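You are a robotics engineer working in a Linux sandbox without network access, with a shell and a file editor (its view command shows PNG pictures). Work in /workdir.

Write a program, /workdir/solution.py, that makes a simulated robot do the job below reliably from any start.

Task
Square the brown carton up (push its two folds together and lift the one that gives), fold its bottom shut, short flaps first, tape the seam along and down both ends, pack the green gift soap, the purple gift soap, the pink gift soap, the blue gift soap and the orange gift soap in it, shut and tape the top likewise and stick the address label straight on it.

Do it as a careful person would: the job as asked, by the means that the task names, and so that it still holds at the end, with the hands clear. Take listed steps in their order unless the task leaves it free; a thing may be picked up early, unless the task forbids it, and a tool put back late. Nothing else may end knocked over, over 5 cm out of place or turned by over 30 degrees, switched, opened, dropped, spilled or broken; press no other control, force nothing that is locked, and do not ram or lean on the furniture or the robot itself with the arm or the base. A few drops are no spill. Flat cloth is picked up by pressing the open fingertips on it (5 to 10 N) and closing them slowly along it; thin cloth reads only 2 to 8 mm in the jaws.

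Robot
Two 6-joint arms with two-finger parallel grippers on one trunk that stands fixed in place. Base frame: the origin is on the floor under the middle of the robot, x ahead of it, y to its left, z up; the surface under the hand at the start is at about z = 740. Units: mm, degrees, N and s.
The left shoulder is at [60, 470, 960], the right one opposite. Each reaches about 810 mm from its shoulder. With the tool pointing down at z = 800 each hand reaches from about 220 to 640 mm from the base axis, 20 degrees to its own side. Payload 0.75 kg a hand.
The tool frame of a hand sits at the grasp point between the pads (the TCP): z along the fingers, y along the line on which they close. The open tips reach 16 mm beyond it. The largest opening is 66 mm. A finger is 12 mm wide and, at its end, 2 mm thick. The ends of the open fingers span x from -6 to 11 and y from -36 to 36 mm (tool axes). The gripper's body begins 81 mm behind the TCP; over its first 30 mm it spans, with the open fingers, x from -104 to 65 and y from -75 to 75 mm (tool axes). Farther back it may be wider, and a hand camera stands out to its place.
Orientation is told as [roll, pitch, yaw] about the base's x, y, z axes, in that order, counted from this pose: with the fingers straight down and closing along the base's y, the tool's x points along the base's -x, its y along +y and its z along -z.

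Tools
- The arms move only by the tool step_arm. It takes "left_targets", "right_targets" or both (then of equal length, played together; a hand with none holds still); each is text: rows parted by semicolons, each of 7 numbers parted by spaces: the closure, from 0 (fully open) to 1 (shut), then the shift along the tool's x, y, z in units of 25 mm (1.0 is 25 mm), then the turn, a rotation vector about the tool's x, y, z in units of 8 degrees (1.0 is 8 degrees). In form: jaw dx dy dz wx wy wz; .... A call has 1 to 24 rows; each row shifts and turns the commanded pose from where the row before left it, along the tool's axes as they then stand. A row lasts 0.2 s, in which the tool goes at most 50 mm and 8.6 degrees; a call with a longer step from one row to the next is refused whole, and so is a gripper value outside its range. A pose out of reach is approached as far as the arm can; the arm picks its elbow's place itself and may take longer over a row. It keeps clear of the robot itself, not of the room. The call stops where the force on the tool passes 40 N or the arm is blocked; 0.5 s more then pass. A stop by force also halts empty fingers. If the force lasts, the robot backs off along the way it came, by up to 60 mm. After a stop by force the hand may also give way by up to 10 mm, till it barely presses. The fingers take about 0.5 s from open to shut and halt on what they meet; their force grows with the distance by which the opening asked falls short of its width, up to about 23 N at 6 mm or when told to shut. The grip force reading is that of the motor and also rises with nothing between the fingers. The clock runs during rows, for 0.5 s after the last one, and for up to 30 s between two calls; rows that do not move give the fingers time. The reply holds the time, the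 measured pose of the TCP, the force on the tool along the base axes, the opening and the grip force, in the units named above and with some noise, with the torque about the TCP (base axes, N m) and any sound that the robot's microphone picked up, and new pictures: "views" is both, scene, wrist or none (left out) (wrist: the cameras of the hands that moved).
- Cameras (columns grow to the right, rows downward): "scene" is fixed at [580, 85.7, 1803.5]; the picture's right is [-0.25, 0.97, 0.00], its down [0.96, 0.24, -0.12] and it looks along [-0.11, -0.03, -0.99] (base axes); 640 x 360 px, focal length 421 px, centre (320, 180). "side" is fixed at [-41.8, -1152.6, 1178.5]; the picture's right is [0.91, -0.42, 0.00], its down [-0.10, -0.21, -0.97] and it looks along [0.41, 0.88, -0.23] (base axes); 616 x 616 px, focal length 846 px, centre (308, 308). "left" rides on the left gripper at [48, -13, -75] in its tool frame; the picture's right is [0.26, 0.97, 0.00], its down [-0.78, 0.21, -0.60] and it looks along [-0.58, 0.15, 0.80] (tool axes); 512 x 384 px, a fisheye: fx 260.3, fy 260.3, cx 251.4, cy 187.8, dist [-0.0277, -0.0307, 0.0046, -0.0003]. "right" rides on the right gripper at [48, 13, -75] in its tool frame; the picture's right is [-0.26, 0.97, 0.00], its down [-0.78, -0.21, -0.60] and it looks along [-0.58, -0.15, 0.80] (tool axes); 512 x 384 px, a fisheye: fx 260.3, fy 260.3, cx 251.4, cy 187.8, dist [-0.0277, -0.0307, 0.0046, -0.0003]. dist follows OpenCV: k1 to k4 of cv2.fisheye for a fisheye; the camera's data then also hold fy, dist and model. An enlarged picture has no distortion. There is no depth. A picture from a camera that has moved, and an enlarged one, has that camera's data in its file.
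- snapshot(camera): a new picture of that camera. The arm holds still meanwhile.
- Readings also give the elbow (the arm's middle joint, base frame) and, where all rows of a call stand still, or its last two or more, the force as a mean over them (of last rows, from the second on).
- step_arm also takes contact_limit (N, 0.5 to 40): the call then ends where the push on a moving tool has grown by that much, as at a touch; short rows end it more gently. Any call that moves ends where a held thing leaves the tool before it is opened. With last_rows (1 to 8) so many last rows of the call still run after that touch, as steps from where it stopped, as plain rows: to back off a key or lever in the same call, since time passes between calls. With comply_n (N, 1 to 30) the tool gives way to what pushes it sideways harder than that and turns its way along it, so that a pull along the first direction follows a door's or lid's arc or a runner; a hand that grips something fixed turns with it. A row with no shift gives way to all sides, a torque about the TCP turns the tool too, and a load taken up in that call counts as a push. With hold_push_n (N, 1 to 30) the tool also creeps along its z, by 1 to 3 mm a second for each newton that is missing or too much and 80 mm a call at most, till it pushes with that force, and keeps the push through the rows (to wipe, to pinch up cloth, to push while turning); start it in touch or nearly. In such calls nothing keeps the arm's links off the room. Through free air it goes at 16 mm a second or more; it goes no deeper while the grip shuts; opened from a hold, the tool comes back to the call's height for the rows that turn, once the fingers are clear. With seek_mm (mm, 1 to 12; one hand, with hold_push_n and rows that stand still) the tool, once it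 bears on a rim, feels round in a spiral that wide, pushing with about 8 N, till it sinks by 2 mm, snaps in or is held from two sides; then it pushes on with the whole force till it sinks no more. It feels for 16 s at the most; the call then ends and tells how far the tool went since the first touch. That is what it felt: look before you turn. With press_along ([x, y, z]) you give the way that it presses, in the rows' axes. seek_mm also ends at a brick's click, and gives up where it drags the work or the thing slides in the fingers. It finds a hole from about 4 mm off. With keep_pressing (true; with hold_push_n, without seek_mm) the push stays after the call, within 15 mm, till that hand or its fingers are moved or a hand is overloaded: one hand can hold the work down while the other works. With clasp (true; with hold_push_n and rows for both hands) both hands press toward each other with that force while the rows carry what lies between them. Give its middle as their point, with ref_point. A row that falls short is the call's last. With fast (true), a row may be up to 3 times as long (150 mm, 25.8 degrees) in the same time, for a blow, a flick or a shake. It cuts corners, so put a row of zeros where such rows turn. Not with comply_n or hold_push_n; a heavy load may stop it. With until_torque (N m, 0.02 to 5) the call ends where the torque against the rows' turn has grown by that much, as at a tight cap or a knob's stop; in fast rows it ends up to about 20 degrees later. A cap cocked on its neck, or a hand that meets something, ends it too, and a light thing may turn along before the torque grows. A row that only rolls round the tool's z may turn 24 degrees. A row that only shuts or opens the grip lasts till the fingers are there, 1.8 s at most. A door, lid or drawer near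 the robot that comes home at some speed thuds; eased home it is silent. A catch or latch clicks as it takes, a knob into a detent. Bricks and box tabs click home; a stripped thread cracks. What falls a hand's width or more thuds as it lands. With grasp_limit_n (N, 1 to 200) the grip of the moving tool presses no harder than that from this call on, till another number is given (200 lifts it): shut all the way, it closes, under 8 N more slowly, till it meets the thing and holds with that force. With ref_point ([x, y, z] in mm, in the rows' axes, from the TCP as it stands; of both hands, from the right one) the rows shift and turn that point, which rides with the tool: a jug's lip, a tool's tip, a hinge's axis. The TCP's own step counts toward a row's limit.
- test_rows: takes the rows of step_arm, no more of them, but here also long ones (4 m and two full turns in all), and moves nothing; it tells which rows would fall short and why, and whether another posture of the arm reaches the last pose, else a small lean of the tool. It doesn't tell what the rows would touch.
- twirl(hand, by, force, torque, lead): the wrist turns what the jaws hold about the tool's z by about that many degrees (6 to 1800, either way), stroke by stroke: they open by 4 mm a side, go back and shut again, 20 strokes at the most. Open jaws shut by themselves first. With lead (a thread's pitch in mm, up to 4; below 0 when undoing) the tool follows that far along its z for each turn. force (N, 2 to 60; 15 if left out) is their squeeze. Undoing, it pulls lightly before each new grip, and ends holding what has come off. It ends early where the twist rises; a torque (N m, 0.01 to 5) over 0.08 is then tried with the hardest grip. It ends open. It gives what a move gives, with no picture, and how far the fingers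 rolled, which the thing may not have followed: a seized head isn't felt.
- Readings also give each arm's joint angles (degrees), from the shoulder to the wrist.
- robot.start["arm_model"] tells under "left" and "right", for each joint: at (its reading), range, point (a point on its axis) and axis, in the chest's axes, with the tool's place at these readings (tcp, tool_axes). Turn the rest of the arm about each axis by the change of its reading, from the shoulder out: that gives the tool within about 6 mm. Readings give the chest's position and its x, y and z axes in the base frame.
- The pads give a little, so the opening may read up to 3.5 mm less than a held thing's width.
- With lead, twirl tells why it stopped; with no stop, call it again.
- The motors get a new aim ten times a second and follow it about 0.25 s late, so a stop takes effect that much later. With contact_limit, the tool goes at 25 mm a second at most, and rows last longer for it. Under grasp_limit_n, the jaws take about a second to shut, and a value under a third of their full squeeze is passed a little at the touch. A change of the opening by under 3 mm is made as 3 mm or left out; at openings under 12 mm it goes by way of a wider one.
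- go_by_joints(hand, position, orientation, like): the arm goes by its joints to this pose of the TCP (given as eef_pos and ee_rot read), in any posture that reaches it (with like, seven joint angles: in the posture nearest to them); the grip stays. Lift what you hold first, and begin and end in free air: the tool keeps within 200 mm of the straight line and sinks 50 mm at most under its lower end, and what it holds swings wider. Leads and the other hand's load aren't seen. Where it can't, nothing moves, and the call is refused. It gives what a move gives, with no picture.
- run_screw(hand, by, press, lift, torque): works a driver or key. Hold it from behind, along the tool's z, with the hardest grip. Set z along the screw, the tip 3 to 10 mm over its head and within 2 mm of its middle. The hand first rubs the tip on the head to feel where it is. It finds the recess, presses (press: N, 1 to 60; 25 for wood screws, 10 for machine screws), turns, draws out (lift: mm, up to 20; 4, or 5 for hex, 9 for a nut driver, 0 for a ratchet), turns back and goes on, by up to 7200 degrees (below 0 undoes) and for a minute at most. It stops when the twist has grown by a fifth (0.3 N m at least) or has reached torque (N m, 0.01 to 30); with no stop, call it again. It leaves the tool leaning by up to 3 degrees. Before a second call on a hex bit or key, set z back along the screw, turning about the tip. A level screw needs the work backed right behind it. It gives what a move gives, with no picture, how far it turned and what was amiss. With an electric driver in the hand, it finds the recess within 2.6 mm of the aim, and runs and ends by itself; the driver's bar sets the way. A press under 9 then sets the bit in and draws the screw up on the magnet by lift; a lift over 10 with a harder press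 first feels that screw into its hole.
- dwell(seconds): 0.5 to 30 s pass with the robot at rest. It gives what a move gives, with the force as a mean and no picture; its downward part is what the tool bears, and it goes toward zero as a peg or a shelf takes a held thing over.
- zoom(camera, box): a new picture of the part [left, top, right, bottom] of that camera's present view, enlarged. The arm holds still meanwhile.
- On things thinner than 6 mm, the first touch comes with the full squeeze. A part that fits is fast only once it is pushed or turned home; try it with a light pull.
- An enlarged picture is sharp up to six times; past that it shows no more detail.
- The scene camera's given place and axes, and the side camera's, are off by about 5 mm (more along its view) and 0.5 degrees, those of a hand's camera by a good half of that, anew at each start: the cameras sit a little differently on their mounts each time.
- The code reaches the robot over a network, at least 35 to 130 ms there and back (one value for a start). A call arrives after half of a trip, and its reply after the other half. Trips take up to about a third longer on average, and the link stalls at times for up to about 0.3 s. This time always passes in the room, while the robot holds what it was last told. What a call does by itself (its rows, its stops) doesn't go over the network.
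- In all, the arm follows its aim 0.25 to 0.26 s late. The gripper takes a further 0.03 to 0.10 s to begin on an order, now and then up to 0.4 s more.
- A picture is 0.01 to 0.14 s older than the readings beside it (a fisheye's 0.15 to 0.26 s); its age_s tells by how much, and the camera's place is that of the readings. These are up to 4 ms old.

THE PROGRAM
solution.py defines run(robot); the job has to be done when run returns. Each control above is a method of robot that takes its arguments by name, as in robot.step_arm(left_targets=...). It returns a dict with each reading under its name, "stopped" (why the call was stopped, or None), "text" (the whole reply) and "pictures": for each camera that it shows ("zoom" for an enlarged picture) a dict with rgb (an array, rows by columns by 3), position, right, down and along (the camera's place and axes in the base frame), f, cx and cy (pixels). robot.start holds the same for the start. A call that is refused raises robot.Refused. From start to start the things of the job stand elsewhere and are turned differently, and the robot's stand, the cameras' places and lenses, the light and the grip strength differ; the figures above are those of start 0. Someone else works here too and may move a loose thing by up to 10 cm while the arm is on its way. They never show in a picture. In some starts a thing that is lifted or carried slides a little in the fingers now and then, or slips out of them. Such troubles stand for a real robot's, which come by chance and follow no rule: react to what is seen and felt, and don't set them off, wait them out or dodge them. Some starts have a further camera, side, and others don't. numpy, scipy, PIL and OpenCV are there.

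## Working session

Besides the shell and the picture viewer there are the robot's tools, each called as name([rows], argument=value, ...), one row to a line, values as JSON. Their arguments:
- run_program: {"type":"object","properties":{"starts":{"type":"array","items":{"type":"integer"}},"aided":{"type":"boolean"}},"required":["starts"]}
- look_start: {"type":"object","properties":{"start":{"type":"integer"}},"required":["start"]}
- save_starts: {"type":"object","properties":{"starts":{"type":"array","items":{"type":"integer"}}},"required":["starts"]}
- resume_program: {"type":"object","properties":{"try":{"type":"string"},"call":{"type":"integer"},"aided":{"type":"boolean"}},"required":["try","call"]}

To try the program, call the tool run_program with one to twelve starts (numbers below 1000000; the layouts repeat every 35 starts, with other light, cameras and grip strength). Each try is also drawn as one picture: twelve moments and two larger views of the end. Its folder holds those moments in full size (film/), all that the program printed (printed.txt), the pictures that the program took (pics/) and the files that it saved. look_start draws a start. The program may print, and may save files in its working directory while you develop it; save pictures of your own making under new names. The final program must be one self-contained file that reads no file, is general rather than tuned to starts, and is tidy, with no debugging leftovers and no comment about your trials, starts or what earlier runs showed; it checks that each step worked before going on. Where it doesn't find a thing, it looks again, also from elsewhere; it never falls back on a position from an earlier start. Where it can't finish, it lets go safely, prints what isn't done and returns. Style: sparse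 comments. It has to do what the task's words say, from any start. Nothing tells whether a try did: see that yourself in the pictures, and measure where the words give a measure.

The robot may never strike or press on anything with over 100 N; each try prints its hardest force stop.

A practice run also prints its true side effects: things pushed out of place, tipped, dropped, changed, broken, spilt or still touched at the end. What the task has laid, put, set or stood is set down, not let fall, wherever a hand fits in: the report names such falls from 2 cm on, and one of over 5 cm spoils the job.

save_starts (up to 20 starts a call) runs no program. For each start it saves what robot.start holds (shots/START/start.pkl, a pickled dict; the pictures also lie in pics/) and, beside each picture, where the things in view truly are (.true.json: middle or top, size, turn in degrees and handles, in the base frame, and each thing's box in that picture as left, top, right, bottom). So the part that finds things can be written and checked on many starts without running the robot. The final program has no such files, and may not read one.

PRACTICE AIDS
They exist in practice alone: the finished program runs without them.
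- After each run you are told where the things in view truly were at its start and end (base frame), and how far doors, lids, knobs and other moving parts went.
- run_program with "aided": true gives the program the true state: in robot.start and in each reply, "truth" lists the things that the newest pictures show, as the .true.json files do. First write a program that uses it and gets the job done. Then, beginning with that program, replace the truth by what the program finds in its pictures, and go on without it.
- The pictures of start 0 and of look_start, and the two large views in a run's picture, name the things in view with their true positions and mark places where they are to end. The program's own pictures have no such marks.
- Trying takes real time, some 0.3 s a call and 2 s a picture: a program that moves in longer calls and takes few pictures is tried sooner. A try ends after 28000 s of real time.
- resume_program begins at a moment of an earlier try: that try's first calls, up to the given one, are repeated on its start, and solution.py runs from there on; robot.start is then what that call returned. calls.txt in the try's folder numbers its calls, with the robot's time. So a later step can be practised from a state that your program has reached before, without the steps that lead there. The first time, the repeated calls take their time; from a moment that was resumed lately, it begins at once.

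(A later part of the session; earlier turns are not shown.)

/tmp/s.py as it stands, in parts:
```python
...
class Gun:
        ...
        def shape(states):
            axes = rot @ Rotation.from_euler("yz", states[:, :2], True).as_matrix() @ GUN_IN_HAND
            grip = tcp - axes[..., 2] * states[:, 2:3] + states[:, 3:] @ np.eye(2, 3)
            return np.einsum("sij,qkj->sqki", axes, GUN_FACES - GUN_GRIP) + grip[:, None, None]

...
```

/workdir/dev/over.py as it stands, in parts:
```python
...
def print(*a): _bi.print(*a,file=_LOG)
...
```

run_program(starts=[221,222,223,224,225,226,227,228,229,230,231,232])

```text
start 221: the program ran to its end; ended at 1748 s after 1109 calls; force stops 3, the hardest at 40 N; side effects: none; picture: runs/167_start221/film.png
truly, at the start (base frame, mm): brown carton middle [453.0, 92.0, 742.0], turned -80.0 degrees; green gift soap middle [437.0, 457.0, 764.0], turned -93.0 degrees; brown carton inside top [414.0, 85.0, 818.0], turned -80.0 degrees; purple gift soap middle [425.0, 348.0, 764.0], turned -100.0 degrees; pink gift soap middle [521.0, 449.0, 764.0], turned -98.0 degrees; blue gift soap middle [510.0, 339.0, 764.0], turned -91.0 degrees; orange gift soap middle [600.0, 385.0, 764.0], turned -94.0 degrees; address label middle [446.0, -379.0, 824.0], turned -92.0 degrees; brown carton back bottom flap middle [396.0, -70.0, 751.0], turned to 0.0 degrees (shut 90.0, open 0.0); brown carton right bottom flap middle [406.0, -104.0, 744.0], turned to -0.0 degrees (shut 90.0, open 0.0); brown carton front bottom flap middle [370.0, 78.0, 742.0], turned to 0.0 degrees (shut 90.0, open 0.0); brown carton back wall middle [479.0, -55.0, 751.0], turned to 178.0 degrees (shut 90.0, open 0.0); brown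 carton left bottom flap middle [368.0, 113.0, 748.0], turned to 0.0 degrees (shut 90.0, open 0.0); brown carton right wall middle [485.0, -90.0, 744.0], turned to 2.0 degrees (shut 90.0, open 0.0); brown carton left wall middle [446.0, 127.0, 748.0], turned to 2.0 degrees (shut 90.0, open 0.0); brown carton back top flap middle [561.0, -41.0, 751.0], turned to 0.0 degrees (shut 90.0, open 0.0)
truly, at the end (base frame, mm): brown carton middle [393.0, -100.0, 787.0], turned 150.0 degrees; green gift soap middle [473.0, -86.0, 762.0], turned -118.0 degrees; brown carton inside top [431.0, -34.0, 748.0], turned 150.0 degrees; purple gift soap middle [357.0, -18.0, 762.0], turned -118.0 degrees; pink gift soap middle [418.0, -53.0, 758.0], turned -119.0 degrees; blue gift soap middle [466.0, -71.0, 792.0], turned -115.0 degrees; orange gift soap middle [372.0, -21.0, 792.0], turned -120.0 degrees; address label middle [412.0, -60.0, 835.0], turned -121.0 degrees
truly, parts that move: brown carton back bottom flap turns from 90 (shut) to 0 (open) degrees: 0 at the start, -1.7 to 90.4 on the way, 90 at the end; brown carton right bottom flap turns from 90 (shut) to 0 (open) degrees: -0 at the start, -0.1 to 144.6 on the way, 89.7 at the end; brown carton front bottom flap turns from 90 (shut) to 0 (open) degrees: 0 at the start, -3 to 90.4 on the way, 90 at the end; brown carton back wall turns from 90 (shut) to 0 (open) degrees: 178 at the start, 45 to 178 on the way, 92.4 at the end; brown carton left bottom flap turns from 90 (shut) to 0 (open) degrees: 0 at the start, 0 to 155.6 on the way, 89.7 at the end; brown carton right wall turns from 90 (shut) to 0 (open) degrees: 2 at the start, 2 to 135 on the way, 87.6 at the end; brown carton left wall turns from 90 (shut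) to 0 (open) degrees: 2 at the start, 2 to 135 on the way, 87.6 at the end; brown carton back top flap turns from 90 (shut) to 0 (open) degrees: 0 at the start, -55.8 to 90.3 on the way, 90.2 at the end
Trying again: stopped in row 4 (right hand): the force on the tool passed its limit at 40 N (the readings are from after the stop); the commanded pose is now the measured one
Trying again: go_by_joints was refused: it found no way there; nothing moved
The carton is packed, taped and labelled.

start 222: the program ran to its end; ended at 1416 s after 858 calls; force stops 0; side effects: none; picture: runs/167_start222/film.png
truly, at the start (base frame, mm): brown carton middle [466.0, -22.0, 742.0], turned -97.0 degrees; green gift soap middle [372.0, 318.0, 764.0], turned -100.0 degrees; brown carton inside top [427.0, -18.0, 818.0], turned -97.0 degrees; purple gift soap middle [348.0, 211.0, 764.0], turned -107.0 degrees; pink gift soap middle [455.0, 300.0, 764.0], turned -105.0 degrees; blue gift soap middle [431.0, 192.0, 764.0], turned -98.0 degrees; orange gift soap middle [526.0, 228.0, 764.0], turned -101.0 degrees; address label middle [376.0, -502.0, 824.0], turned -88.0 degrees; brown carton back bottom flap middle [365.0, -161.0, 751.0], turned to 0.0 degrees (shut 90.0, open 0.0); soap board middle [443.0, 246.0, 744.0], turned -103.0 degrees; brown carton right bottom flap middle [364.0, -196.0, 744.0], turned to -0.0 degrees (shut 90.0, open 0.0); brown carton front bottom flap middle [383.0, -12.0, 742.0], turned to 0.0 degrees (shut 90.0, open 0.0); brown carton back wall middle [448.0, -171.0, 751.0], turned to 178.0 degrees (shut 90.0, open 0.0); brown carton left bottom flap middle [391.0, 22.0, 748.0], turned to 0.0 degrees (shut 90.0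, open 0.0); brown carton left wall middle [470.0, 12.0, 748.0], turned to 2.0 degrees (shut 90.0, open 0.0); brown carton back top flap middle [531.0, -181.0, 751.0], turned to 0.0 degrees (shut 90.0, open 0.0)
truly, at the end (base frame, mm): brown carton middle [344.0, -166.0, 787.0], turned 138.0 degrees; green gift soap middle [428.0, -170.0, 762.0], turned -134.0 degrees; brown carton inside top [396.0, -109.0, 748.0], turned 138.0 degrees; purple gift soap middle [331.0, -85.0, 762.0], turned -130.0 degrees; pink gift soap middle [380.0, -124.0, 758.0], turned -133.0 degrees; blue gift soap middle [432.0, -150.0, 792.0], turned -132.0 degrees; orange gift soap middle [338.0, -91.0, 792.0], turned -129.0 degrees; address label middle [372.0, -132.0, 835.0], turned -132.0 degrees; label feeder middle [402.0, -501.0, 786.0], turned -88.0 degrees
truly, parts that move: brown carton back bottom flap turns from 90 (shut) to 0 (open) degrees: 0 at the start, -2.5 to 90.3 on the way, 90 at the end; brown carton right bottom flap turns from 90 (shut) to 0 (open) degrees: -0 at the start, -0 to 150 on the way, 89.7 at the end; brown carton front bottom flap turns from 90 (shut) to 0 (open) degrees: 0 at the start, -4.3 to 90.3 on the way, 90 at the end; brown carton back wall turns from 90 (shut) to 0 (open) degrees: 178 at the start, 45 to 178 on the way, 91.8 at the end; brown carton left bottom flap turns from 90 (shut) to 0 (open) degrees: 0 at the start, 0 to 149.1 on the way, 89.7 at the end; brown carton left wall turns from 90 (shut) to 0 (open) degrees: 2 at the start, 2 to 135 on the way, 88.2 at the end; brown carton back top flap turns from 90 (shut) to 0 (open) degrees: 0 at the start, -59.4 to 90.3 on the way, 90.2 at the end; brown carton left top flap turns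 from 90 (shut) to 0 (open) degrees: 0 at the start, 0 to 106 on the way, 89.9 at the end
The carton is packed, taped and labelled.

start 223: the program ran to its end; ended at 1490 s after 896 calls; force stops 0; side effects: none; picture: runs/167_start223/film.png
truly, at the start (base frame, mm): brown carton middle [407.0, -11.0, 742.0], turned -96.0 degrees; green gift soap middle [378.0, 288.0, 764.0], turned -82.0 degrees; brown carton inside top [368.0, -6.0, 818.0], turned -96.0 degrees; purple gift soap middle [389.0, 178.0, 764.0], turned -89.0 degrees; pink gift soap middle [463.0, 296.0, 764.0], turned -87.0 degrees; blue gift soap middle [473.0, 186.0, 764.0], turned -80.0 degrees; orange gift soap middle [553.0, 249.0, 764.0], turned -83.0 degrees; address label middle [368.0, -500.0, 824.0], turned -89.0 degrees; soap board middle [468.0, 241.0, 744.0], turned -85.0 degrees; brown carton back bottom flap middle [308.0, -150.0, 751.0], turned to 0.0 degrees (shut 90.0, open 0.0); brown carton back wall middle [391.0, -160.0, 751.0], turned to 178.0 degrees (shut 90.0, open 0.0); brown carton front bottom flap middle [324.0, -1.0, 742.0], turned to 0.0 degrees (shut 90.0, open 0.0); brown carton right bottom flap middle [308.0, -186.0, 744.0], turned to -0.0 degrees (shut 90.0, open 0.0); brown carton left bottom flap middle [332.0, 33.0, 748.0], turned to 0.0 degrees (shut 90.0, open 0.0); brown carton right wall middle [387.0, -195.0, 744.0], turned to 2.0 degrees (shut 90.0, open 0.0); brown carton left wall middle [411.0, 24.0, 748.0], turned to 2.0 degrees (shut 90.0, open 0.0)
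truly, at the end (base frame, mm): brown carton middle [346.0, -160.0, 787.0], turned 139.0 degrees; green gift soap middle [428.0, -162.0, 762.0], turned -134.0 degrees; brown carton inside top [396.0, -102.0, 748.0], turned 139.0 degrees; purple gift soap middle [333.0, -68.0, 762.0], turned -134.0 degrees; pink gift soap middle [379.0, -118.0, 758.0], turned -130.0 degrees; blue gift soap middle [423.0, -151.0, 792.0], turned -130.0 degrees; orange gift soap middle [337.0, -80.0, 792.0], turned -132.0 degrees; address label middle [372.0, -127.0, 835.0], turned -132.0 degrees; label feeder middle [394.0, -499.0, 786.0], turned -89.0 degrees
truly, parts that move: brown carton back bottom flap turns from 90 (shut) to 0 (open) degrees: 0 at the start, -1.6 to 90.4 on the way, 90 at the end; brown carton back wall turns from 90 (shut) to 0 (open) degrees: 178 at the start, 45 to 178 on the way, 92 at the end; brown carton front bottom flap turns from 90 (shut) to 0 (open) degrees: 0 at the start, -5.2 to 90.4 on the way, 90 at the end; brown carton right bottom flap turns from 90 (shut) to 0 (open) degrees: -0 at the start, -0 to 153.9 on the way, 89.7 at the end; brown carton left bottom flap turns from 90 (shut) to 0 (open) degrees: 0 at the start, 0 to 147.7 on the way, 89.7 at the end; brown carton right wall turns from 90 (shut) to 0 (open) degrees: 2 at the start, 2 to 135 on the way, 88 at the end; brown carton left wall turns from 90 (shut) to 0 (open) degrees: 2 at the start, 2 to 135 on the way, 88 at the end; brown carton back top flap turns from 90 (shut) to 0 (open) degrees: 0 at the start, -57.2 to 90.3 on the way, 90.2 at the end
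The carton is packed, taped and labelled.

start 224: the program ran to its end; ended at 1521 s after 922 calls; force stops 0; side effects: none; picture: runs/167_start224/film.png
truly, at the start (base frame, mm): brown carton middle [474.0, 97.0, 742.0], turned -85.0 degrees; green gift soap middle [521.0, 486.0, 764.0], turned -164.0 degrees; brown carton inside top [435.0, 93.0, 818.0], turned -85.0 degrees; purple gift soap middle [414.0, 461.0, 764.0], turned -171.0 degrees; pink gift soap middle [541.0, 404.0, 764.0], turned -169.0 degrees; blue gift soap middle [433.0, 378.0, 764.0], turned -162.0 degrees; orange gift soap middle [507.0, 308.0, 764.0], turned -165.0 degrees; address label middle [418.0, -384.0, 824.0], turned -89.0 degrees; brown carton front bottom flap middle [391.0, 89.0, 742.0], turned to 0.0 degrees (shut 90.0, open 0.0); brown carton left bottom flap middle [391.0, 125.0, 748.0], turned to 0.0 degrees (shut 90.0, open 0.0); brown carton back bottom flap middle [404.0, -60.0, 751.0], turned to 0.0 degrees (shut 90.0, open 0.0); brown carton right bottom flap middle [411.0, -95.0, 744.0], turned to -0.0 degrees (shut 90.0, open 0.0); brown carton left wall middle [471.0, 132.0, 748.0], turned to 2.0 degrees (shut 90.0, open 0.0); brown carton back wall middle [488.0, -52.0, 751.0], turned to 178.0 degrees (shut 90.0, open 0.0); soap board middle [487.0, 391.0, 744.0], turned -167.0 degrees; brown carton right wall middle [491.0, -88.0, 744.0], turned to 2.0 degrees (shut 90.0, open 0.0)
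truly, at the end (base frame, mm): brown carton middle [376.0, -105.0, 787.0], turned 141.0 degrees; green gift soap middle [460.0, -96.0, 762.0], turned 53.0 degrees; brown carton inside top [424.0, -45.0, 748.0], turned 141.0 degrees; purple gift soap middle [359.0, -18.0, 762.0], turned 54.0 degrees; pink gift soap middle [411.0, -57.0, 758.0], turned -128.0 degrees; blue gift soap middle [453.0, -95.0, 792.0], turned -131.0 degrees; orange gift soap middle [371.0, -24.0, 792.0], turned -129.0 degrees; address label middle [399.0, -71.0, 835.0], turned -131.0 degrees
truly, parts that move: brown carton front bottom flap turns from 90 (shut) to 0 (open) degrees: 0 at the start, -2.4 to 90.4 on the way, 90 at the end; brown carton left bottom flap turns from 90 (shut) to 0 (open) degrees: 0 at the start, 0 to 155.5 on the way, 89.7 at the end; brown carton back bottom flap turns from 90 (shut) to 0 (open) degrees: 0 at the start, -2.6 to 90.3 on the way, 90 at the end; brown carton right bottom flap turns from 90 (shut) to 0 (open) degrees: -0 at the start, -0 to 150.1 on the way, 89.7 at the end; brown carton left wall turns from 90 (shut) to 0 (open) degrees: 2 at the start, 2 to 135 on the way, 87.9 at the end; brown carton back wall turns from 90 (shut) to 0 (open) degrees: 178 at the start, 45 to 178 on the way, 92.1 at the end; brown carton right wall turns from 90 (shut) to 0 (open) degrees: 2 at the start, 2 to 135 on the way, 87.9 at the end; brown carton left top flap turns from 90 (shut) to 0 (open) degrees: 0 at the start, 0 to 105.9 on the way, 89.9 at the end
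The carton is packed, taped and labelled.

start 225: the program ran to its end; ended at 1528 s after 916 calls; force stops 0; side effects: none; picture: runs/167_start225/film.png
truly, at the start (base frame, mm): brown carton middle [406.0, 13.0, 742.0], turned -77.0 degrees; green gift soap middle [578.0, 235.0, 764.0], turned 82.0 degrees; brown carton inside top [368.0, 4.0, 818.0], turned -77.0 degrees; purple gift soap middle [599.0, 343.0, 764.0], turned 75.0 degrees; pink gift soap middle [495.0, 251.0, 764.0], turned 77.0 degrees; blue gift soap middle [515.0, 359.0, 764.0], turned 84.0 degrees; orange gift soap middle [421.0, 321.0, 764.0], turned 81.0 degrees; address label middle [343.0, -479.0, 824.0], turned -88.0 degrees; brown carton front bottom flap middle [325.0, -6.0, 742.0], turned to 0.0 degrees (shut 90.0, open 0.0); brown carton left bottom flap middle [321.0, 29.0, 748.0], turned to 0.0 degrees (shut 90.0, open 0.0); brown carton left wall middle [398.0, 48.0, 748.0], turned to 2.0 degrees (shut 90.0, open 0.0); brown carton back bottom flap middle [360.0, -152.0, 751.0], turned to 0.0 degrees (shut 90.0, open 0.0); brown carton back wall middle [441.0, -132.0, 751.0], turned to 178.0 degrees (shut 90.0, open 0.0); soap board middle [505.0, 305.0, 744.0], turned 79.0 degrees; brown carton left top flap middle [476.0, 66.0, 748.0], turned to 0.0 degrees (shut 90.0, open 0.0); brown carton front top flap middle [488.0, 33.0, 742.0], turned to 0.0 degrees (shut 90.0, open 0.0)
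truly, at the end (base frame, mm): brown carton middle [327.0, -171.0, 787.0], turned 139.0 degrees; green gift soap middle [410.0, -167.0, 762.0], turned 48.0 degrees; brown carton inside top [377.0, -113.0, 748.0], turned 139.0 degrees; purple gift soap middle [307.0, -80.0, 762.0], turned -131.0 degrees; pink gift soap middle [358.0, -125.0, 758.0], turned 49.0 degrees; blue gift soap middle [404.0, -160.0, 792.0], turned 48.0 degrees; orange gift soap middle [320.0, -91.0, 792.0], turned 48.0 degrees; address label middle [353.0, -139.0, 835.0], turned -132.0 degrees; label feeder middle [369.0, -479.0, 786.0], turned -88.0 degrees
truly, parts that move: brown carton front bottom flap turns from 90 (shut) to 0 (open) degrees: 0 at the start, -4.1 to 90.3 on the way, 90 at the end; brown carton left bottom flap turns from 90 (shut) to 0 (open) degrees: 0 at the start, 0 to 150.9 on the way, 89.7 at the end; brown carton left wall turns from 90 (shut) to 0 (open) degrees: 2 at the start, 2 to 135 on the way, 87.7 at the end; brown carton back bottom flap turns from 90 (shut) to 0 (open) degrees: 0 at the start, -1.6 to 90.4 on the way, 90 at the end; brown carton back wall turns from 90 (shut) to 0 (open) degrees: 178 at the start, 45 to 178 on the way, 92.3 at the end; brown carton left top flap turns from 90 (shut) to 0 (open) degrees: 0 at the start, 0 to 105.9 on the way, 89.9 at the end; brown carton front top flap turns from 90 (shut) to 0 (open) degrees: 0 at the start, -52.4 to 90.3 on the way, 90.2 at the end; brown carton back top flap turns from 90 (shut) to 0 (open) degrees: 0 at the start, -56.9 to 90.3 on the way, 90.2 at the end
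The carton is packed, taped and labelled.

start 226: the program ran to its end; ended at 1706 s after 1100 calls; force stops 0; side effects: none; picture: runs/167_start226/film.png
truly, at the start (base frame, mm): brown carton middle [411.0, 90.0, 742.0], turned -88.0 degrees; green gift soap middle [325.0, 437.0, 764.0], turned -91.0 degrees; brown carton inside top [371.0, 89.0, 818.0], turned -88.0 degrees; purple gift soap middle [316.0, 327.0, 764.0], turned -98.0 degrees; pink gift soap middle [409.0, 430.0, 764.0], turned -96.0 degrees; blue gift soap middle [401.0, 320.0, 764.0], turned -89.0 degrees; orange gift soap middle [490.0, 369.0, 764.0], turned -92.0 degrees; address label middle [327.0, -374.0, 824.0], turned -90.0 degrees; brown carton front bottom flap middle [327.0, 87.0, 742.0], turned to 0.0 degrees (shut 90.0, open 0.0); brown carton left bottom flap middle [330.0, 122.0, 748.0], turned to 0.0 degrees (shut 90.0, open 0.0); brown carton back bottom flap middle [332.0, -63.0, 751.0], turned to 0.0 degrees (shut 90.0, open 0.0); brown carton left wall middle [410.0, 125.0, 748.0], turned to 2.0 degrees (shut 90.0, open 0.0); soap board middle [405.0, 375.0, 744.0], turned -94.0 degrees; brown carton right bottom flap middle [337.0, -98.0, 744.0], turned to -0.0 degrees (shut 90.0, open 0.0); brown carton back wall middle [416.0, -60.0, 751.0], turned to 178.0 degrees (shut 90.0, open 0.0); brown carton right wall middle [417.0, -95.0, 744.0], turned to 2.0 degrees (shut 90.0, open 0.0)
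truly, at the end (base frame, mm): brown carton middle [330.0, -104.0, 787.0], turned 146.0 degrees; green gift soap middle [411.0, -92.0, 762.0], turned -126.0 degrees; brown carton inside top [373.0, -41.0, 748.0], turned 146.0 degrees; purple gift soap middle [307.0, -24.0, 762.0], turned -123.0 degrees; pink gift soap middle [359.0, -59.0, 758.0], turned -124.0 degrees; blue gift soap middle [405.0, -85.0, 792.0], turned -119.0 degrees; orange gift soap middle [315.0, -29.0, 792.0], turned -118.0 degrees; address label middle [351.0, -70.0, 835.0], turned -125.0 degrees
truly, parts that move: brown carton front bottom flap turns from 90 (shut) to 0 (open) degrees: 0 at the start, -3 to 90.4 on the way, 90 at the end; brown carton left bottom flap turns from 90 (shut) to 0 (open) degrees: 0 at the start, -0.5 to 153.2 on the way, 89.7 at the end; brown carton back bottom flap turns from 90 (shut) to 0 (open) degrees: 0 at the start, -1.7 to 90.4 on the way, 90 at the end; brown carton left wall turns from 90 (shut) to 0 (open) degrees: 2 at the start, 2 to 135 on the way, 89.2 at the end; brown carton right bottom flap turns from 90 (shut) to 0 (open) degrees: -0 at the start, -0 to 146.2 on the way, 89.7 at the end; brown carton back wall turns from 90 (shut) to 0 (open) degrees: 178 at the start, 45 to 178 on the way, 90.8 at the end; brown carton right wall turns from 90 (shut) to 0 (open) degrees: 2 at the start, 2 to 135 on the way, 89.2 at the end; brown carton left top flap turns from 90 (shut) to 0 (open) degrees: 0 at the start, 0 to 105.7 on the way, 89.9 at the end
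Trying again: the blue soap is not well in the jaws
The carton is packed, taped and labelled.

start 227: the program ran to its end; ended at 1493 s after 878 calls; force stops 0; side effects: none; picture: runs/167_start227/film.png
truly, at the start (base frame, mm): brown carton middle [477.0, 109.0, 742.0], turned -88.0 degrees; green gift soap middle [352.0, 433.0, 764.0], turned -75.0 degrees; brown carton inside top [437.0, 108.0, 818.0], turned -88.0 degrees; purple gift soap middle [374.0, 325.0, 764.0], turned -82.0 degrees; pink gift soap middle [435.0, 450.0, 764.0], turned -80.0 degrees; blue gift soap middle [458.0, 342.0, 764.0], turned -73.0 degrees; orange gift soap middle [529.0, 414.0, 764.0], turned -76.0 degrees; address label middle [367.0, -367.0, 824.0], turned -88.0 degrees; label feeder middle [393.0, -366.0, 786.0], turned -88.0 degrees; soap board middle [446.0, 396.0, 744.0], turned -78.0 degrees; tape board middle [445.0, -298.0, 744.0], turned -88.0 degrees; brown carton left bottom flap middle [396.0, 141.0, 748.0], turned to 0.0 degrees (shut 90.0, open 0.0); red tape gun middle [452.0, -238.0, 778.0], turned 2.0 degrees; brown carton left wall middle [476.0, 144.0, 748.0], turned to 2.0 degrees (shut 90.0, open 0.0); brown carton front bottom flap middle [393.0, 106.0, 742.0], turned to 0.0 degrees (shut 90.0, open 0.0); brown carton left top flap middle [555.0, 147.0, 748.0], turned to 0.0 degrees (shut 90.0, open 0.0)
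truly, at the end (base frame, mm): brown carton middle [349.0, -90.0, 787.0], turned 142.0 degrees; green gift soap middle [437.0, -81.0, 762.0], turned -124.0 degrees; brown carton inside top [396.0, -29.0, 748.0], turned 142.0 degrees; purple gift soap middle [328.0, -1.0, 762.0], turned -128.0 degrees; pink gift soap middle [381.0, -42.0, 758.0], turned -129.0 degrees; blue gift soap middle [427.0, -74.0, 792.0], turned -131.0 degrees; orange gift soap middle [339.0, -5.0, 792.0], turned -125.0 degrees; address label middle [374.0, -56.0, 835.0], turned -127.0 degrees
truly, parts that move: brown carton left bottom flap turns from 90 (shut) to 0 (open) degrees: 0 at the start, -0.2 to 153.4 on the way, 89.7 at the end; brown carton left wall turns from 90 (shut) to 0 (open) degrees: 2 at the start, 2 to 135 on the way, 88 at the end; brown carton front bottom flap turns from 90 (shut) to 0 (open) degrees: 0 at the start, -4.4 to 90.4 on the way, 90 at the end; brown carton left top flap turns from 90 (shut) to 0 (open) degrees: 0 at the start, 0 to 105.6 on the way, 89.9 at the end; brown carton front top flap turns from 90 (shut) to 0 (open) degrees: 0 at the start, -54.3 to 90.3 on the way, 90.3 at the end; brown carton back wall turns from 90 (shut) to 0 (open) degrees: 178 at the start, 45 to 178 on the way, 92 at the end; brown carton back bottom flap turns from 90 (shut) to 0 (open) degrees: 0 at the start, -2.6 to 90.4 on the way, 90 at the end; brown carton right bottom flap turns from 90 (shut) to 0 (open) degrees: -0 at the start, -0 to 147.3 on the way, 89.7 at the end
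Trying again: the pink soap is not under the hand
The carton is packed, taped and labelled.

start 228: the program ran to its end; ended at 1454 s after 893 calls; force stops 0; side effects: none; picture: runs/167_start228/film.png
truly, at the start (base frame, mm): brown carton middle [345.0, 72.0, 742.0], turned -87.0 degrees; green gift soap middle [391.0, 398.0, 764.0], turned -86.0 degrees; brown carton inside top [306.0, 69.0, 818.0], turned -87.0 degrees; purple gift soap middle [393.0, 288.0, 764.0], turned -93.0 degrees; pink gift soap middle [476.0, 399.0, 764.0], turned -91.0 degrees; blue gift soap middle [478.0, 289.0, 764.0], turned -84.0 degrees; orange gift soap middle [562.0, 345.0, 764.0], turned -87.0 degrees; address label middle [331.0, -425.0, 824.0], turned -93.0 degrees; brown carton back wall middle [353.0, -78.0, 751.0], turned to 178.0 degrees (shut 90.0, open 0.0); brown carton left wall middle [344.0, 107.0, 748.0], turned to 2.0 degrees (shut 90.0, open 0.0); brown carton front top flap middle [429.0, 76.0, 742.0], turned to 0.0 degrees (shut 90.0, open 0.0); brown carton front bottom flap middle [262.0, 67.0, 742.0], turned to 0.0 degrees (shut 90.0, open 0.0); brown carton back top flap middle [437.0, -74.0, 751.0], turned to 0.0 degrees (shut 90.0, open 0.0); brown carton back bottom flap middle [270.0, -83.0, 751.0], turned to 0.0 degrees (shut 90.0, open 0.0); brown carton left top flap middle [423.0, 111.0, 748.0], turned to 0.0 degrees (shut 90.0, open 0.0); brown carton left bottom flap middle [264.0, 102.0, 748.0], turned to 0.0 degrees (shut 90.0, open 0.0)
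truly, at the end (base frame, mm): brown carton middle [322.0, -148.0, 787.0], turned 142.0 degrees; green gift soap middle [407.0, -149.0, 762.0], turned -130.0 degrees; purple gift soap middle [299.0, -65.0, 762.0], turned -131.0 degrees; pink gift soap middle [355.0, -107.0, 758.0], turned -127.0 degrees; blue gift soap middle [398.0, -138.0, 792.0], turned -128.0 degrees; orange gift soap middle [309.0, -69.0, 792.0], turned -135.0 degrees; address label middle [347.0, -112.0, 835.0], turned -128.0 degrees
truly, parts that move: brown carton back wall turns from 90 (shut) to 0 (open) degrees: 178 at the start, 45 to 178 on the way, 91 at the end; brown carton left wall turns from 90 (shut) to 0 (open) degrees: 2 at the start, 2 to 135 on the way, 89 at the end; brown carton front top flap turns from 90 (shut) to 0 (open) degrees: 0 at the start, -55.5 to 90.3 on the way, 90.2 at the end; brown carton front bottom flap turns from 90 (shut) to 0 (open) degrees: 0 at the start, -3.2 to 90.5 on the way, 90 at the end; brown carton back top flap turns from 90 (shut) to 0 (open) degrees: 0 at the start, -58.3 to 90.3 on the way, 90.2 at the end; brown carton back bottom flap turns from 90 (shut) to 0 (open) degrees: 0 at the start, -1.6 to 90.4 on the way, 90 at the end; brown carton left top flap turns from 90 (shut) to 0 (open) degrees: 0 at the start, 0 to 105.6 on the way, 89.9 at the end; brown carton left bottom flap turns from 90 (shut) to 0 (open) degrees: 0 at the start, 0 to 155.1 on the way, 89.7 at the end
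The carton is packed, taped and labelled.

start 229: the program ran to its end; ended at 1380 s after 838 calls; force stops 0; side effects: none; picture: runs/167_start229/film.png
truly, at the start (base frame, mm): brown carton middle [474.0, 137.0, 742.0], turned -92.0 degrees; green gift soap middle [418.0, 473.0, 764.0], turned -92.0 degrees; brown carton inside top [434.0, 138.0, 818.0], turned -92.0 degrees; purple gift soap middle [408.0, 363.0, 764.0], turned -99.0 degrees; pink gift soap middle [502.0, 466.0, 764.0], turned -97.0 degrees; blue gift soap middle [493.0, 356.0, 764.0], turned -90.0 degrees; orange gift soap middle [582.0, 403.0, 764.0], turned -93.0 degrees; address label middle [430.0, -325.0, 824.0], turned -91.0 degrees; brown carton back bottom flap middle [385.0, -10.0, 751.0], turned to 0.0 degrees (shut 90.0, open 0.0); brown carton right bottom flap middle [388.0, -45.0, 744.0], turned to -0.0 degrees (shut 90.0, open 0.0); brown carton back wall middle [469.0, -13.0, 751.0], turned to 178.0 degrees (shut 90.0, open 0.0); brown carton front bottom flap middle [390.0, 140.0, 742.0], turned to 0.0 degrees (shut 90.0, open 0.0); brown carton left bottom flap middle [395.0, 175.0, 748.0], turned to 0.0 degrees (shut 90.0, open 0.0); soap board middle [498.0, 411.0, 744.0], turned -95.0 degrees; brown carton back top flap middle [552.0, -16.0, 751.0], turned to 0.0 degrees (shut 90.0, open 0.0); brown carton left wall middle [475.0, 172.0, 748.0], turned to 2.0 degrees (shut 90.0, open 0.0)
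truly, at the end (base frame, mm): brown carton middle [390.0, -55.0, 787.0], turned 145.0 degrees; green gift soap middle [476.0, -56.0, 762.0], turned -124.0 degrees; brown carton inside top [434.0, 8.0, 748.0], turned 145.0 degrees; purple gift soap middle [366.0, 14.0, 762.0], turned -120.0 degrees; pink gift soap middle [422.0, -20.0, 758.0], turned -124.0 degrees; blue gift soap middle [463.0, -50.0, 792.0], turned -126.0 degrees; orange gift soap middle [378.0, 14.0, 792.0], turned -124.0 degrees; address label middle [412.0, -15.0, 835.0], turned -125.0 degrees
truly, parts that move: brown carton back bottom flap turns from 90 (shut) to 0 (open) degrees: 0 at the start, -2 to 90.3 on the way, 90 at the end; brown carton right bottom flap turns from 90 (shut) to 0 (open) degrees: -0 at the start, -0 to 147.1 on the way, 89.7 at the end; brown carton back wall turns from 90 (shut) to 0 (open) degrees: 178 at the start, 45 to 178 on the way, 92.4 at the end; brown carton front bottom flap turns from 90 (shut) to 0 (open) degrees: 0 at the start, -4 to 90.4 on the way, 90 at the end; brown carton left bottom flap turns from 90 (shut) to 0 (open) degrees: 0 at the start, 0 to 153.5 on the way, 89.7 at the end; brown carton back top flap turns from 90 (shut) to 0 (open) degrees: 0 at the start, -60.4 to 90.3 on the way, 90.2 at the end; brown carton left wall turns from 90 (shut) to 0 (open) degrees: 2 at the start, 2 to 135 on the way, 87.6 at the end; brown carton left top flap turns from 90 (shut) to 0 (open) degrees: 0 at the start, 0 to 105.8 on the way, 89.9 at the end
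The carton is packed, taped and labelled.

start 230: the program ran to its end; ended at 1428 s after 873 calls; force stops 0; side effects: none; picture: runs/167_start230/film.png
truly, at the start (base frame, mm): green gift soap middle [615.0, 306.0, 764.0], turned 100.0 degrees; brown carton inside top [438.0, 70.0, 818.0], turned -85.0 degrees; purple gift soap middle [602.0, 415.0, 764.0], turned 93.0 degrees; pink gift soap middle [531.0, 296.0, 764.0], turned 95.0 degrees; blue gift soap middle [518.0, 405.0, 764.0], turned 102.0 degrees; orange gift soap middle [440.0, 340.0, 764.0], turned 99.0 degrees; address label middle [371.0, -438.0, 824.0], turned -89.0 degrees; brown carton back bottom flap middle [408.0, -83.0, 751.0], turned to 0.0 degrees (shut 90.0, open 0.0); brown carton front bottom flap middle [394.0, 66.0, 742.0], turned to 0.0 degrees (shut 90.0, open 0.0); brown carton right bottom flap middle [415.0, -118.0, 744.0], turned to -0.0 degrees (shut 90.0, open 0.0); brown carton left bottom flap middle [395.0, 101.0, 748.0], turned to 0.0 degrees (shut 90.0, open 0.0); brown carton back wall middle [491.0, -76.0, 751.0], turned to 178.0 degrees (shut 90.0, open 0.0); brown carton right wall middle [494.0, -111.0, 744.0], turned to 2.0 degrees (shut 90.0, open 0.0); brown carton left wall middle [474.0, 108.0, 748.0], turned to 2.0 degrees (shut 90.0, open 0.0); brown carton back top flap middle [575.0, -68.0, 751.0], turned to 0.0 degrees (shut 90.0, open 0.0); brown carton front top flap middle [561.0, 81.0, 742.0], turned to 0.0 degrees (shut 90.0, open 0.0)
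truly, at the end (base frame, mm): brown carton middle [349.0, -142.0, 787.0], turned 139.0 degrees; green gift soap middle [433.0, -141.0, 762.0], turned 49.0 degrees; brown carton inside top [399.0, -84.0, 748.0], turned 139.0 degrees; purple gift soap middle [333.0, -59.0, 762.0], turned 49.0 degrees; pink gift soap middle [383.0, -100.0, 758.0], turned 49.0 degrees; blue gift soap middle [423.0, -134.0, 792.0], turned 43.0 degrees; orange gift soap middle [341.0, -64.0, 792.0], turned 47.0 degrees; address label middle [376.0, -107.0, 835.0], turned -131.0 degrees
truly, parts that move: brown carton back bottom flap turns from 90 (shut) to 0 (open) degrees: 0 at the start, -1.7 to 90.4 on the way, 90 at the end; brown carton front bottom flap turns from 90 (shut) to 0 (open) degrees: 0 at the start, -3.3 to 90.4 on the way, 90 at the end; brown carton right bottom flap turns from 90 (shut) to 0 (open) degrees: -0 at the start, -0 to 143.1 on the way, 89.7 at the end; brown carton left bottom flap turns from 90 (shut) to 0 (open) degrees: 0 at the start, 0 to 152.9 on the way, 89.7 at the end; brown carton back wall turns from 90 (shut) to 0 (open) degrees: 178 at the start, 45 to 178 on the way, 91.2 at the end; brown carton right wall turns from 90 (shut) to 0 (open) degrees: 2 at the start, 2 to 135 on the way, 88.8 at the end; brown carton left wall turns from 90 (shut) to 0 (open) degrees: 2 at the start, 2 to 135 on the way, 88.8 at the end; brown carton back top flap turns from 90 (shut) to 0 (open) degrees: 0 at the start, -59.7 to 90.3 on the way, 90.2 at the end
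The carton is packed, taped and labelled.

start 231: the program ran to its end; ended at 1418 s after 847 calls; force stops 0; side effects: none; picture: runs/167_start231/film.png
truly, at the start (base frame, mm): brown carton middle [414.0, 74.0, 742.0], turned -94.0 degrees; green gift soap middle [549.0, 268.0, 764.0], turned 84.0 degrees; brown carton inside top [374.0, 77.0, 818.0], turned -94.0 degrees; purple gift soap middle [566.0, 376.0, 764.0], turned 77.0 degrees; pink gift soap middle [465.0, 281.0, 764.0], turned 79.0 degrees; blue gift soap middle [482.0, 389.0, 764.0], turned 86.0 degrees; orange gift soap middle [390.0, 348.0, 764.0], turned 83.0 degrees; address label middle [371.0, -406.0, 824.0], turned -88.0 degrees; soap board middle [474.0, 335.0, 744.0], turned 81.0 degrees; brown carton back bottom flap middle [321.0, -70.0, 751.0], turned to 0.0 degrees (shut 90.0, open 0.0); brown carton left wall middle [416.0, 109.0, 748.0], turned to 2.0 degrees (shut 90.0, open 0.0); brown carton left bottom flap middle [336.0, 114.0, 748.0], turned to 0.0 degrees (shut 90.0, open 0.0); brown carton front bottom flap middle [330.0, 80.0, 742.0], turned to 0.0 degrees (shut 90.0, open 0.0); brown carton right bottom flap middle [322.0, -105.0, 744.0], turned to -0.0 degrees (shut 90.0, open 0.0); brown carton back wall middle [404.0, -75.0, 751.0], turned to 178.0 degrees (shut 90.0, open 0.0); brown carton left top flap middle [496.0, 104.0, 748.0], turned to 0.0 degrees (shut 90.0, open 0.0)
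truly, at the end (base frame, mm): brown carton middle [350.0, -124.0, 787.0], turned 142.0 degrees; green gift soap middle [430.0, -121.0, 762.0], turned 49.0 degrees; brown carton inside top [398.0, -63.0, 748.0], turned 142.0 degrees; purple gift soap middle [326.0, -39.0, 762.0], turned 54.0 degrees; pink gift soap middle [376.0, -82.0, 758.0], turned 52.0 degrees; blue gift soap middle [421.0, -110.0, 792.0], turned 50.0 degrees; orange gift soap middle [338.0, -43.0, 792.0], turned 53.0 degrees; address label middle [374.0, -92.0, 835.0], turned -126.0 degrees
truly, parts that move: brown carton back bottom flap turns from 90 (shut) to 0 (open) degrees: 0 at the start, -1.7 to 90.3 on the way, 90 at the end; brown carton left wall turns from 90 (shut) to 0 (open) degrees: 2 at the start, 2 to 135 on the way, 88.3 at the end; brown carton left bottom flap turns from 90 (shut) to 0 (open) degrees: 0 at the start, 0 to 155.7 on the way, 89.7 at the end; brown carton front bottom flap turns from 90 (shut) to 0 (open) degrees: 0 at the start, -7 to 90.4 on the way, 90 at the end; brown carton right bottom flap turns from 90 (shut) to 0 (open) degrees: -0 at the start, -0 to 145.1 on the way, 89.7 at the end; brown carton back wall turns from 90 (shut) to 0 (open) degrees: 178 at the start, 45 to 178 on the way, 91.7 at the end; brown carton left top flap turns from 90 (shut) to 0 (open) degrees: 0 at the start, 0 to 105.9 on the way, 89.9 at the end; brown carton right wall turns from 90 (shut) to 0 (open) degrees: 2 at the start, 2 to 135 on the way, 88.3 at the end
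The carton is packed, taped and labelled.

start 232: the program ran to its end; ended at 1501 s after 907 calls; force stops 0; side effects: none; picture: runs/167_start232/film.png
truly, at the start (base frame, mm): brown carton middle [441.0, 105.0, 742.0], turned -68.0 degrees; green gift soap middle [533.0, 450.0, 764.0], turned -75.0 degrees; brown carton inside top [404.0, 90.0, 818.0], turned -68.0 degrees; purple gift soap middle [557.0, 342.0, 764.0], turned -82.0 degrees; pink gift soap middle [616.0, 468.0, 764.0], turned -80.0 degrees; blue gift soap middle [640.0, 360.0, 764.0], turned -73.0 degrees; orange gift soap middle [711.0, 432.0, 764.0], turned -76.0 degrees; address label middle [419.0, -387.0, 824.0], turned -90.0 degrees; brown carton back bottom flap middle [420.0, -66.0, 751.0], turned to 0.0 degrees (shut 90.0, open 0.0); brown carton front bottom flap middle [363.0, 73.0, 742.0], turned to 0.0 degrees (shut 90.0, open 0.0); brown carton right bottom flap middle [437.0, -97.0, 744.0], turned to -0.0 degrees (shut 90.0, open 0.0); brown carton left bottom flap middle [353.0, 107.0, 748.0], turned to 0.0 degrees (shut 90.0, open 0.0); brown carton back wall middle [498.0, -34.0, 751.0], turned to 178.0 degrees (shut 90.0, open 0.0); brown carton right wall middle [511.0, -67.0, 744.0], turned to 2.0 degrees (shut 90.0, open 0.0); brown carton left wall middle [427.0, 137.0, 748.0], turned to 2.0 degrees (shut 90.0, open 0.0); brown carton back top flap middle [575.0, -2.0, 751.0], turned to 0.0 degrees (shut 90.0, open 0.0)
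truly, at the end (base frame, mm): brown carton middle [372.0, -118.0, 787.0], turned 140.0 degrees; green gift soap middle [456.0, -121.0, 762.0], turned -130.0 degrees; brown carton inside top [421.0, -58.0, 748.0], turned 140.0 degrees; purple gift soap middle [355.0, -37.0, 762.0], turned -127.0 degrees; pink gift soap middle [404.0, -78.0, 758.0], turned -130.0 degrees; blue gift soap middle [445.0, -110.0, 792.0], turned -131.0 degrees; orange gift soap middle [365.0, -41.0, 792.0], turned -125.0 degrees; address label middle [397.0, -84.0, 835.0], turned -131.0 degrees
truly, parts that move: brown carton back bottom flap turns from 90 (shut) to 0 (open) degrees: 0 at the start, -1.7 to 90.3 on the way, 90 at the end; brown carton front bottom flap turns from 90 (shut) to 0 (open) degrees: 0 at the start, -2.5 to 90.3 on the way, 90 at the end; brown carton right bottom flap turns from 90 (shut) to 0 (open) degrees: -0 at the start, -0 to 146.7 on the way, 89.7 at the end; brown carton left bottom flap turns from 90 (shut) to 0 (open) degrees: 0 at the start, 0 to 155.4 on the way, 89.7 at the end; brown carton back wall turns from 90 (shut) to 0 (open) degrees: 178 at the start, 45 to 178 on the way, 92.5 at the end; brown carton right wall turns from 90 (shut) to 0 (open) degrees: 2 at the start, 2 to 135 on the way, 87.5 at the end; brown carton left wall turns from 90 (shut) to 0 (open) degrees: 2 at the start, 2 to 135 on the way, 87.5 at the end; brown carton back top flap turns from 90 (shut) to 0 (open) degrees: 0 at the start, -59.3 to 90.3 on the way, 90.2 at the end
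The carton is packed, taped and labelled.
```

```bash
cd /workdir; for s in $(seq 221 232); do echo == $s; cut -c1-170 runs/167_start$s/printed.txt; done
```

```text
== 221
Trying again: stopped in row 4 (right hand): the force on the tool passed its limit at 40 N (the readings are from after the stop); the commanded pose is now the measured
Trying again: go_by_joints was refused: it found no way there; nothing moved
The carton is packed, taped and labelled.
== 222
The carton is packed, taped and labelled.
== 223
The carton is packed, taped and labelled.
== 224
The carton is packed, taped and labelled.
== 225
The carton is packed, taped and labelled.
== 226
Trying again: the blue soap is not well in the jaws
The carton is packed, taped and labelled.
== 227
Trying again: the pink soap is not under the hand
The carton is packed, taped and labelled.
== 228
The carton is packed, taped and labelled.
== 229
The carton is packed, taped and labelled.
== 230
The carton is packed, taped and labelled.
== 231
The carton is packed, taped and labelled.
== 232
The carton is packed, taped and labelled.
```

```bash
cd /workdir; ls runs/167_start221/film runs/167_start222/film; ls runs/167_start221/pics | tail -8; python3 -c "
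from PIL import Image; import glob
for f in sorted(glob.glob('runs/167_start221/film/*'))[-3:]+['runs/167_start221/film.png']:
    try: print(f,Image.open(f).size)
    except Exception as e: print(f,e)
"; cmp solution.py bak/167/solution.py && echo same
```

```text
runs/167_start221/film:
00_0s.png
01_48s.png
02_95s.png
03_163s.png
04_265s.png
05_415s.png
06_634s.png
07_785s.png
08_967s.png
09_1200s.png
10_1478s.png
11_1748s.png

runs/167_start222/film:
00_0s.png
01_47s.png
02_81s.png
03_136s.png
04_228s.png
05_323s.png
06_504s.png
07_663s.png
08_823s.png
09_1016s.png
10_1190s.png
11_1416s.png
970_zoom.json
970_zoom.png
980_zoom.json
980_zoom.png
991_zoom.json
991_zoom.png
997_zoom.json
997_zoom.png
runs/167_start221/film/09_1200s.png (640, 400)
runs/167_start221/film/10_1478s.png (640, 400)
runs/167_start221/film/11_1748s.png (640, 400)
runs/167_start221/film.png (1280, 1000)
same
```

View /workdir/runs/167_start221/film.png

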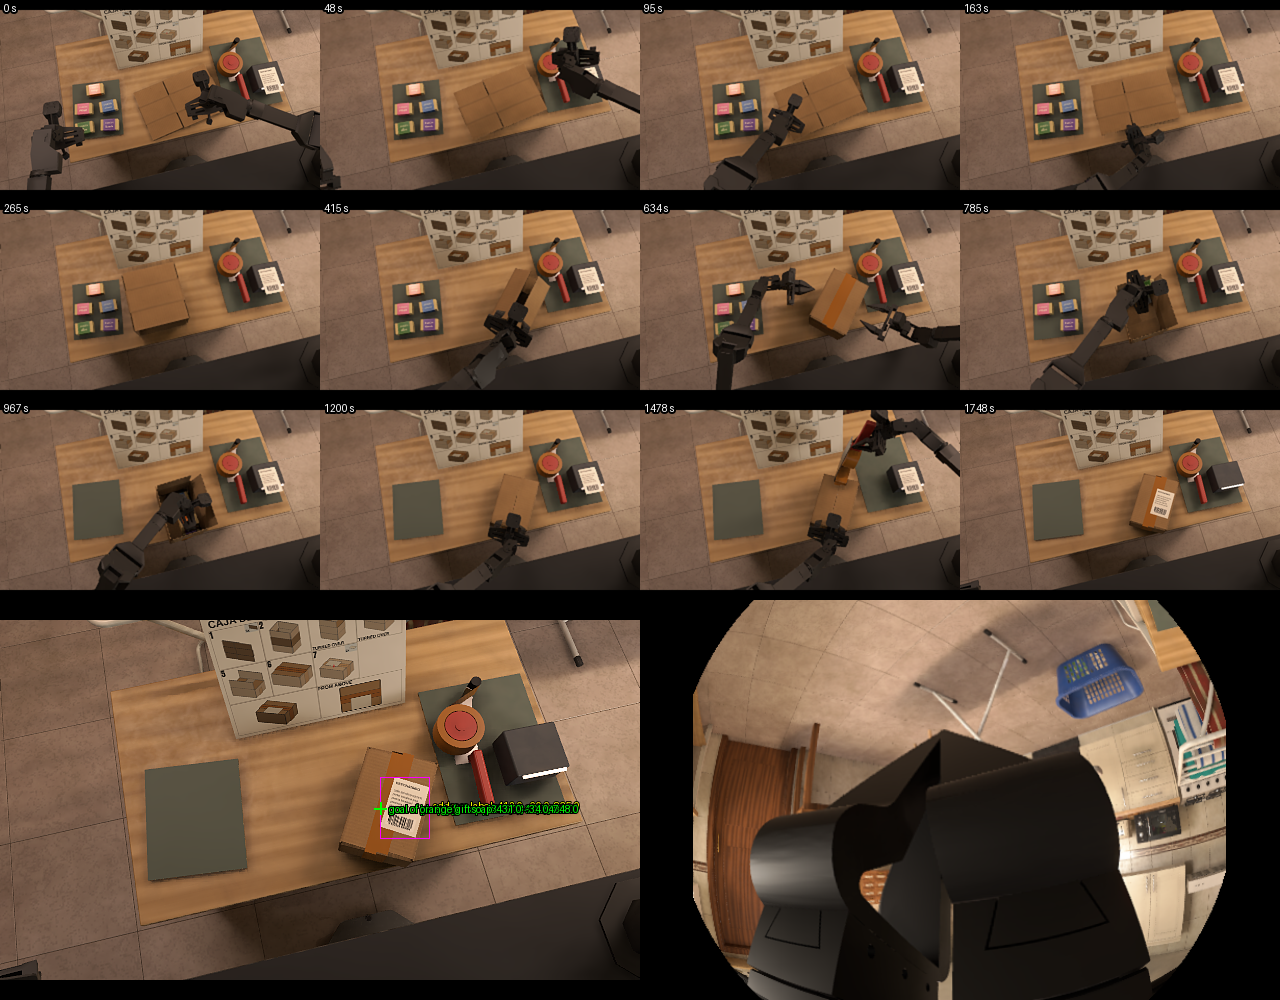

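```bash
cd /workdir; python3 - <<'E'
import glob,cv2,numpy as np,json,re
def pics(s): return sorted(glob.glob(f'runs/167_start{s}/pics/*.png'),key=lambda f:int(f.split('/')[-1].split('_')[0]))
def tile(f,txt,n=400):
    im=cv2.imread(f); h,w=im.shape[:2]; k=n/max(h,w); im=cv2.resize(im,None,fx=k,fy=k,interpolation=cv2.INTER_AREA); o=np.zeros((n,n,3),np.uint8); o[:im.shape[0],:im.shape[1]]=im[:n,:n]; cv2.putText(o,txt,(4,16),0,.55,(255,255,255),2); return o
def sheet(ims,c,p):
    while len(ims)%c: ims.append(ims[0]*0)
    cv2.imwrite(p,np.vstack([np.hstack(ims[i:i+c]) for i in range(0,len(ims),c)]))
sheet([tile(pics(s)[-1],str(s)) for s in range(221,233)],4,'v/a.png')
t={int(l.split()[0]):float(l.split()[1]) for l in open('runs/167_start221/calls.txt') if l[0].isdigit()}
num=lambda f:int(f.split('/')[-1].split('_')[0])
sel=[f for f in pics(221) if num(f) and (480<t[num(f)]<700 or t[num(f)]>1230)]
print(len(sel)); sheet([tile(f,f'{num(f)} {t[num(f)]:.0f}s',230) for f in sel],8,'v/b.png')
E
```

```text
Traceback (most recent call last):
  File "<stdin>", line 11, in <module>
KeyError: 1109
```

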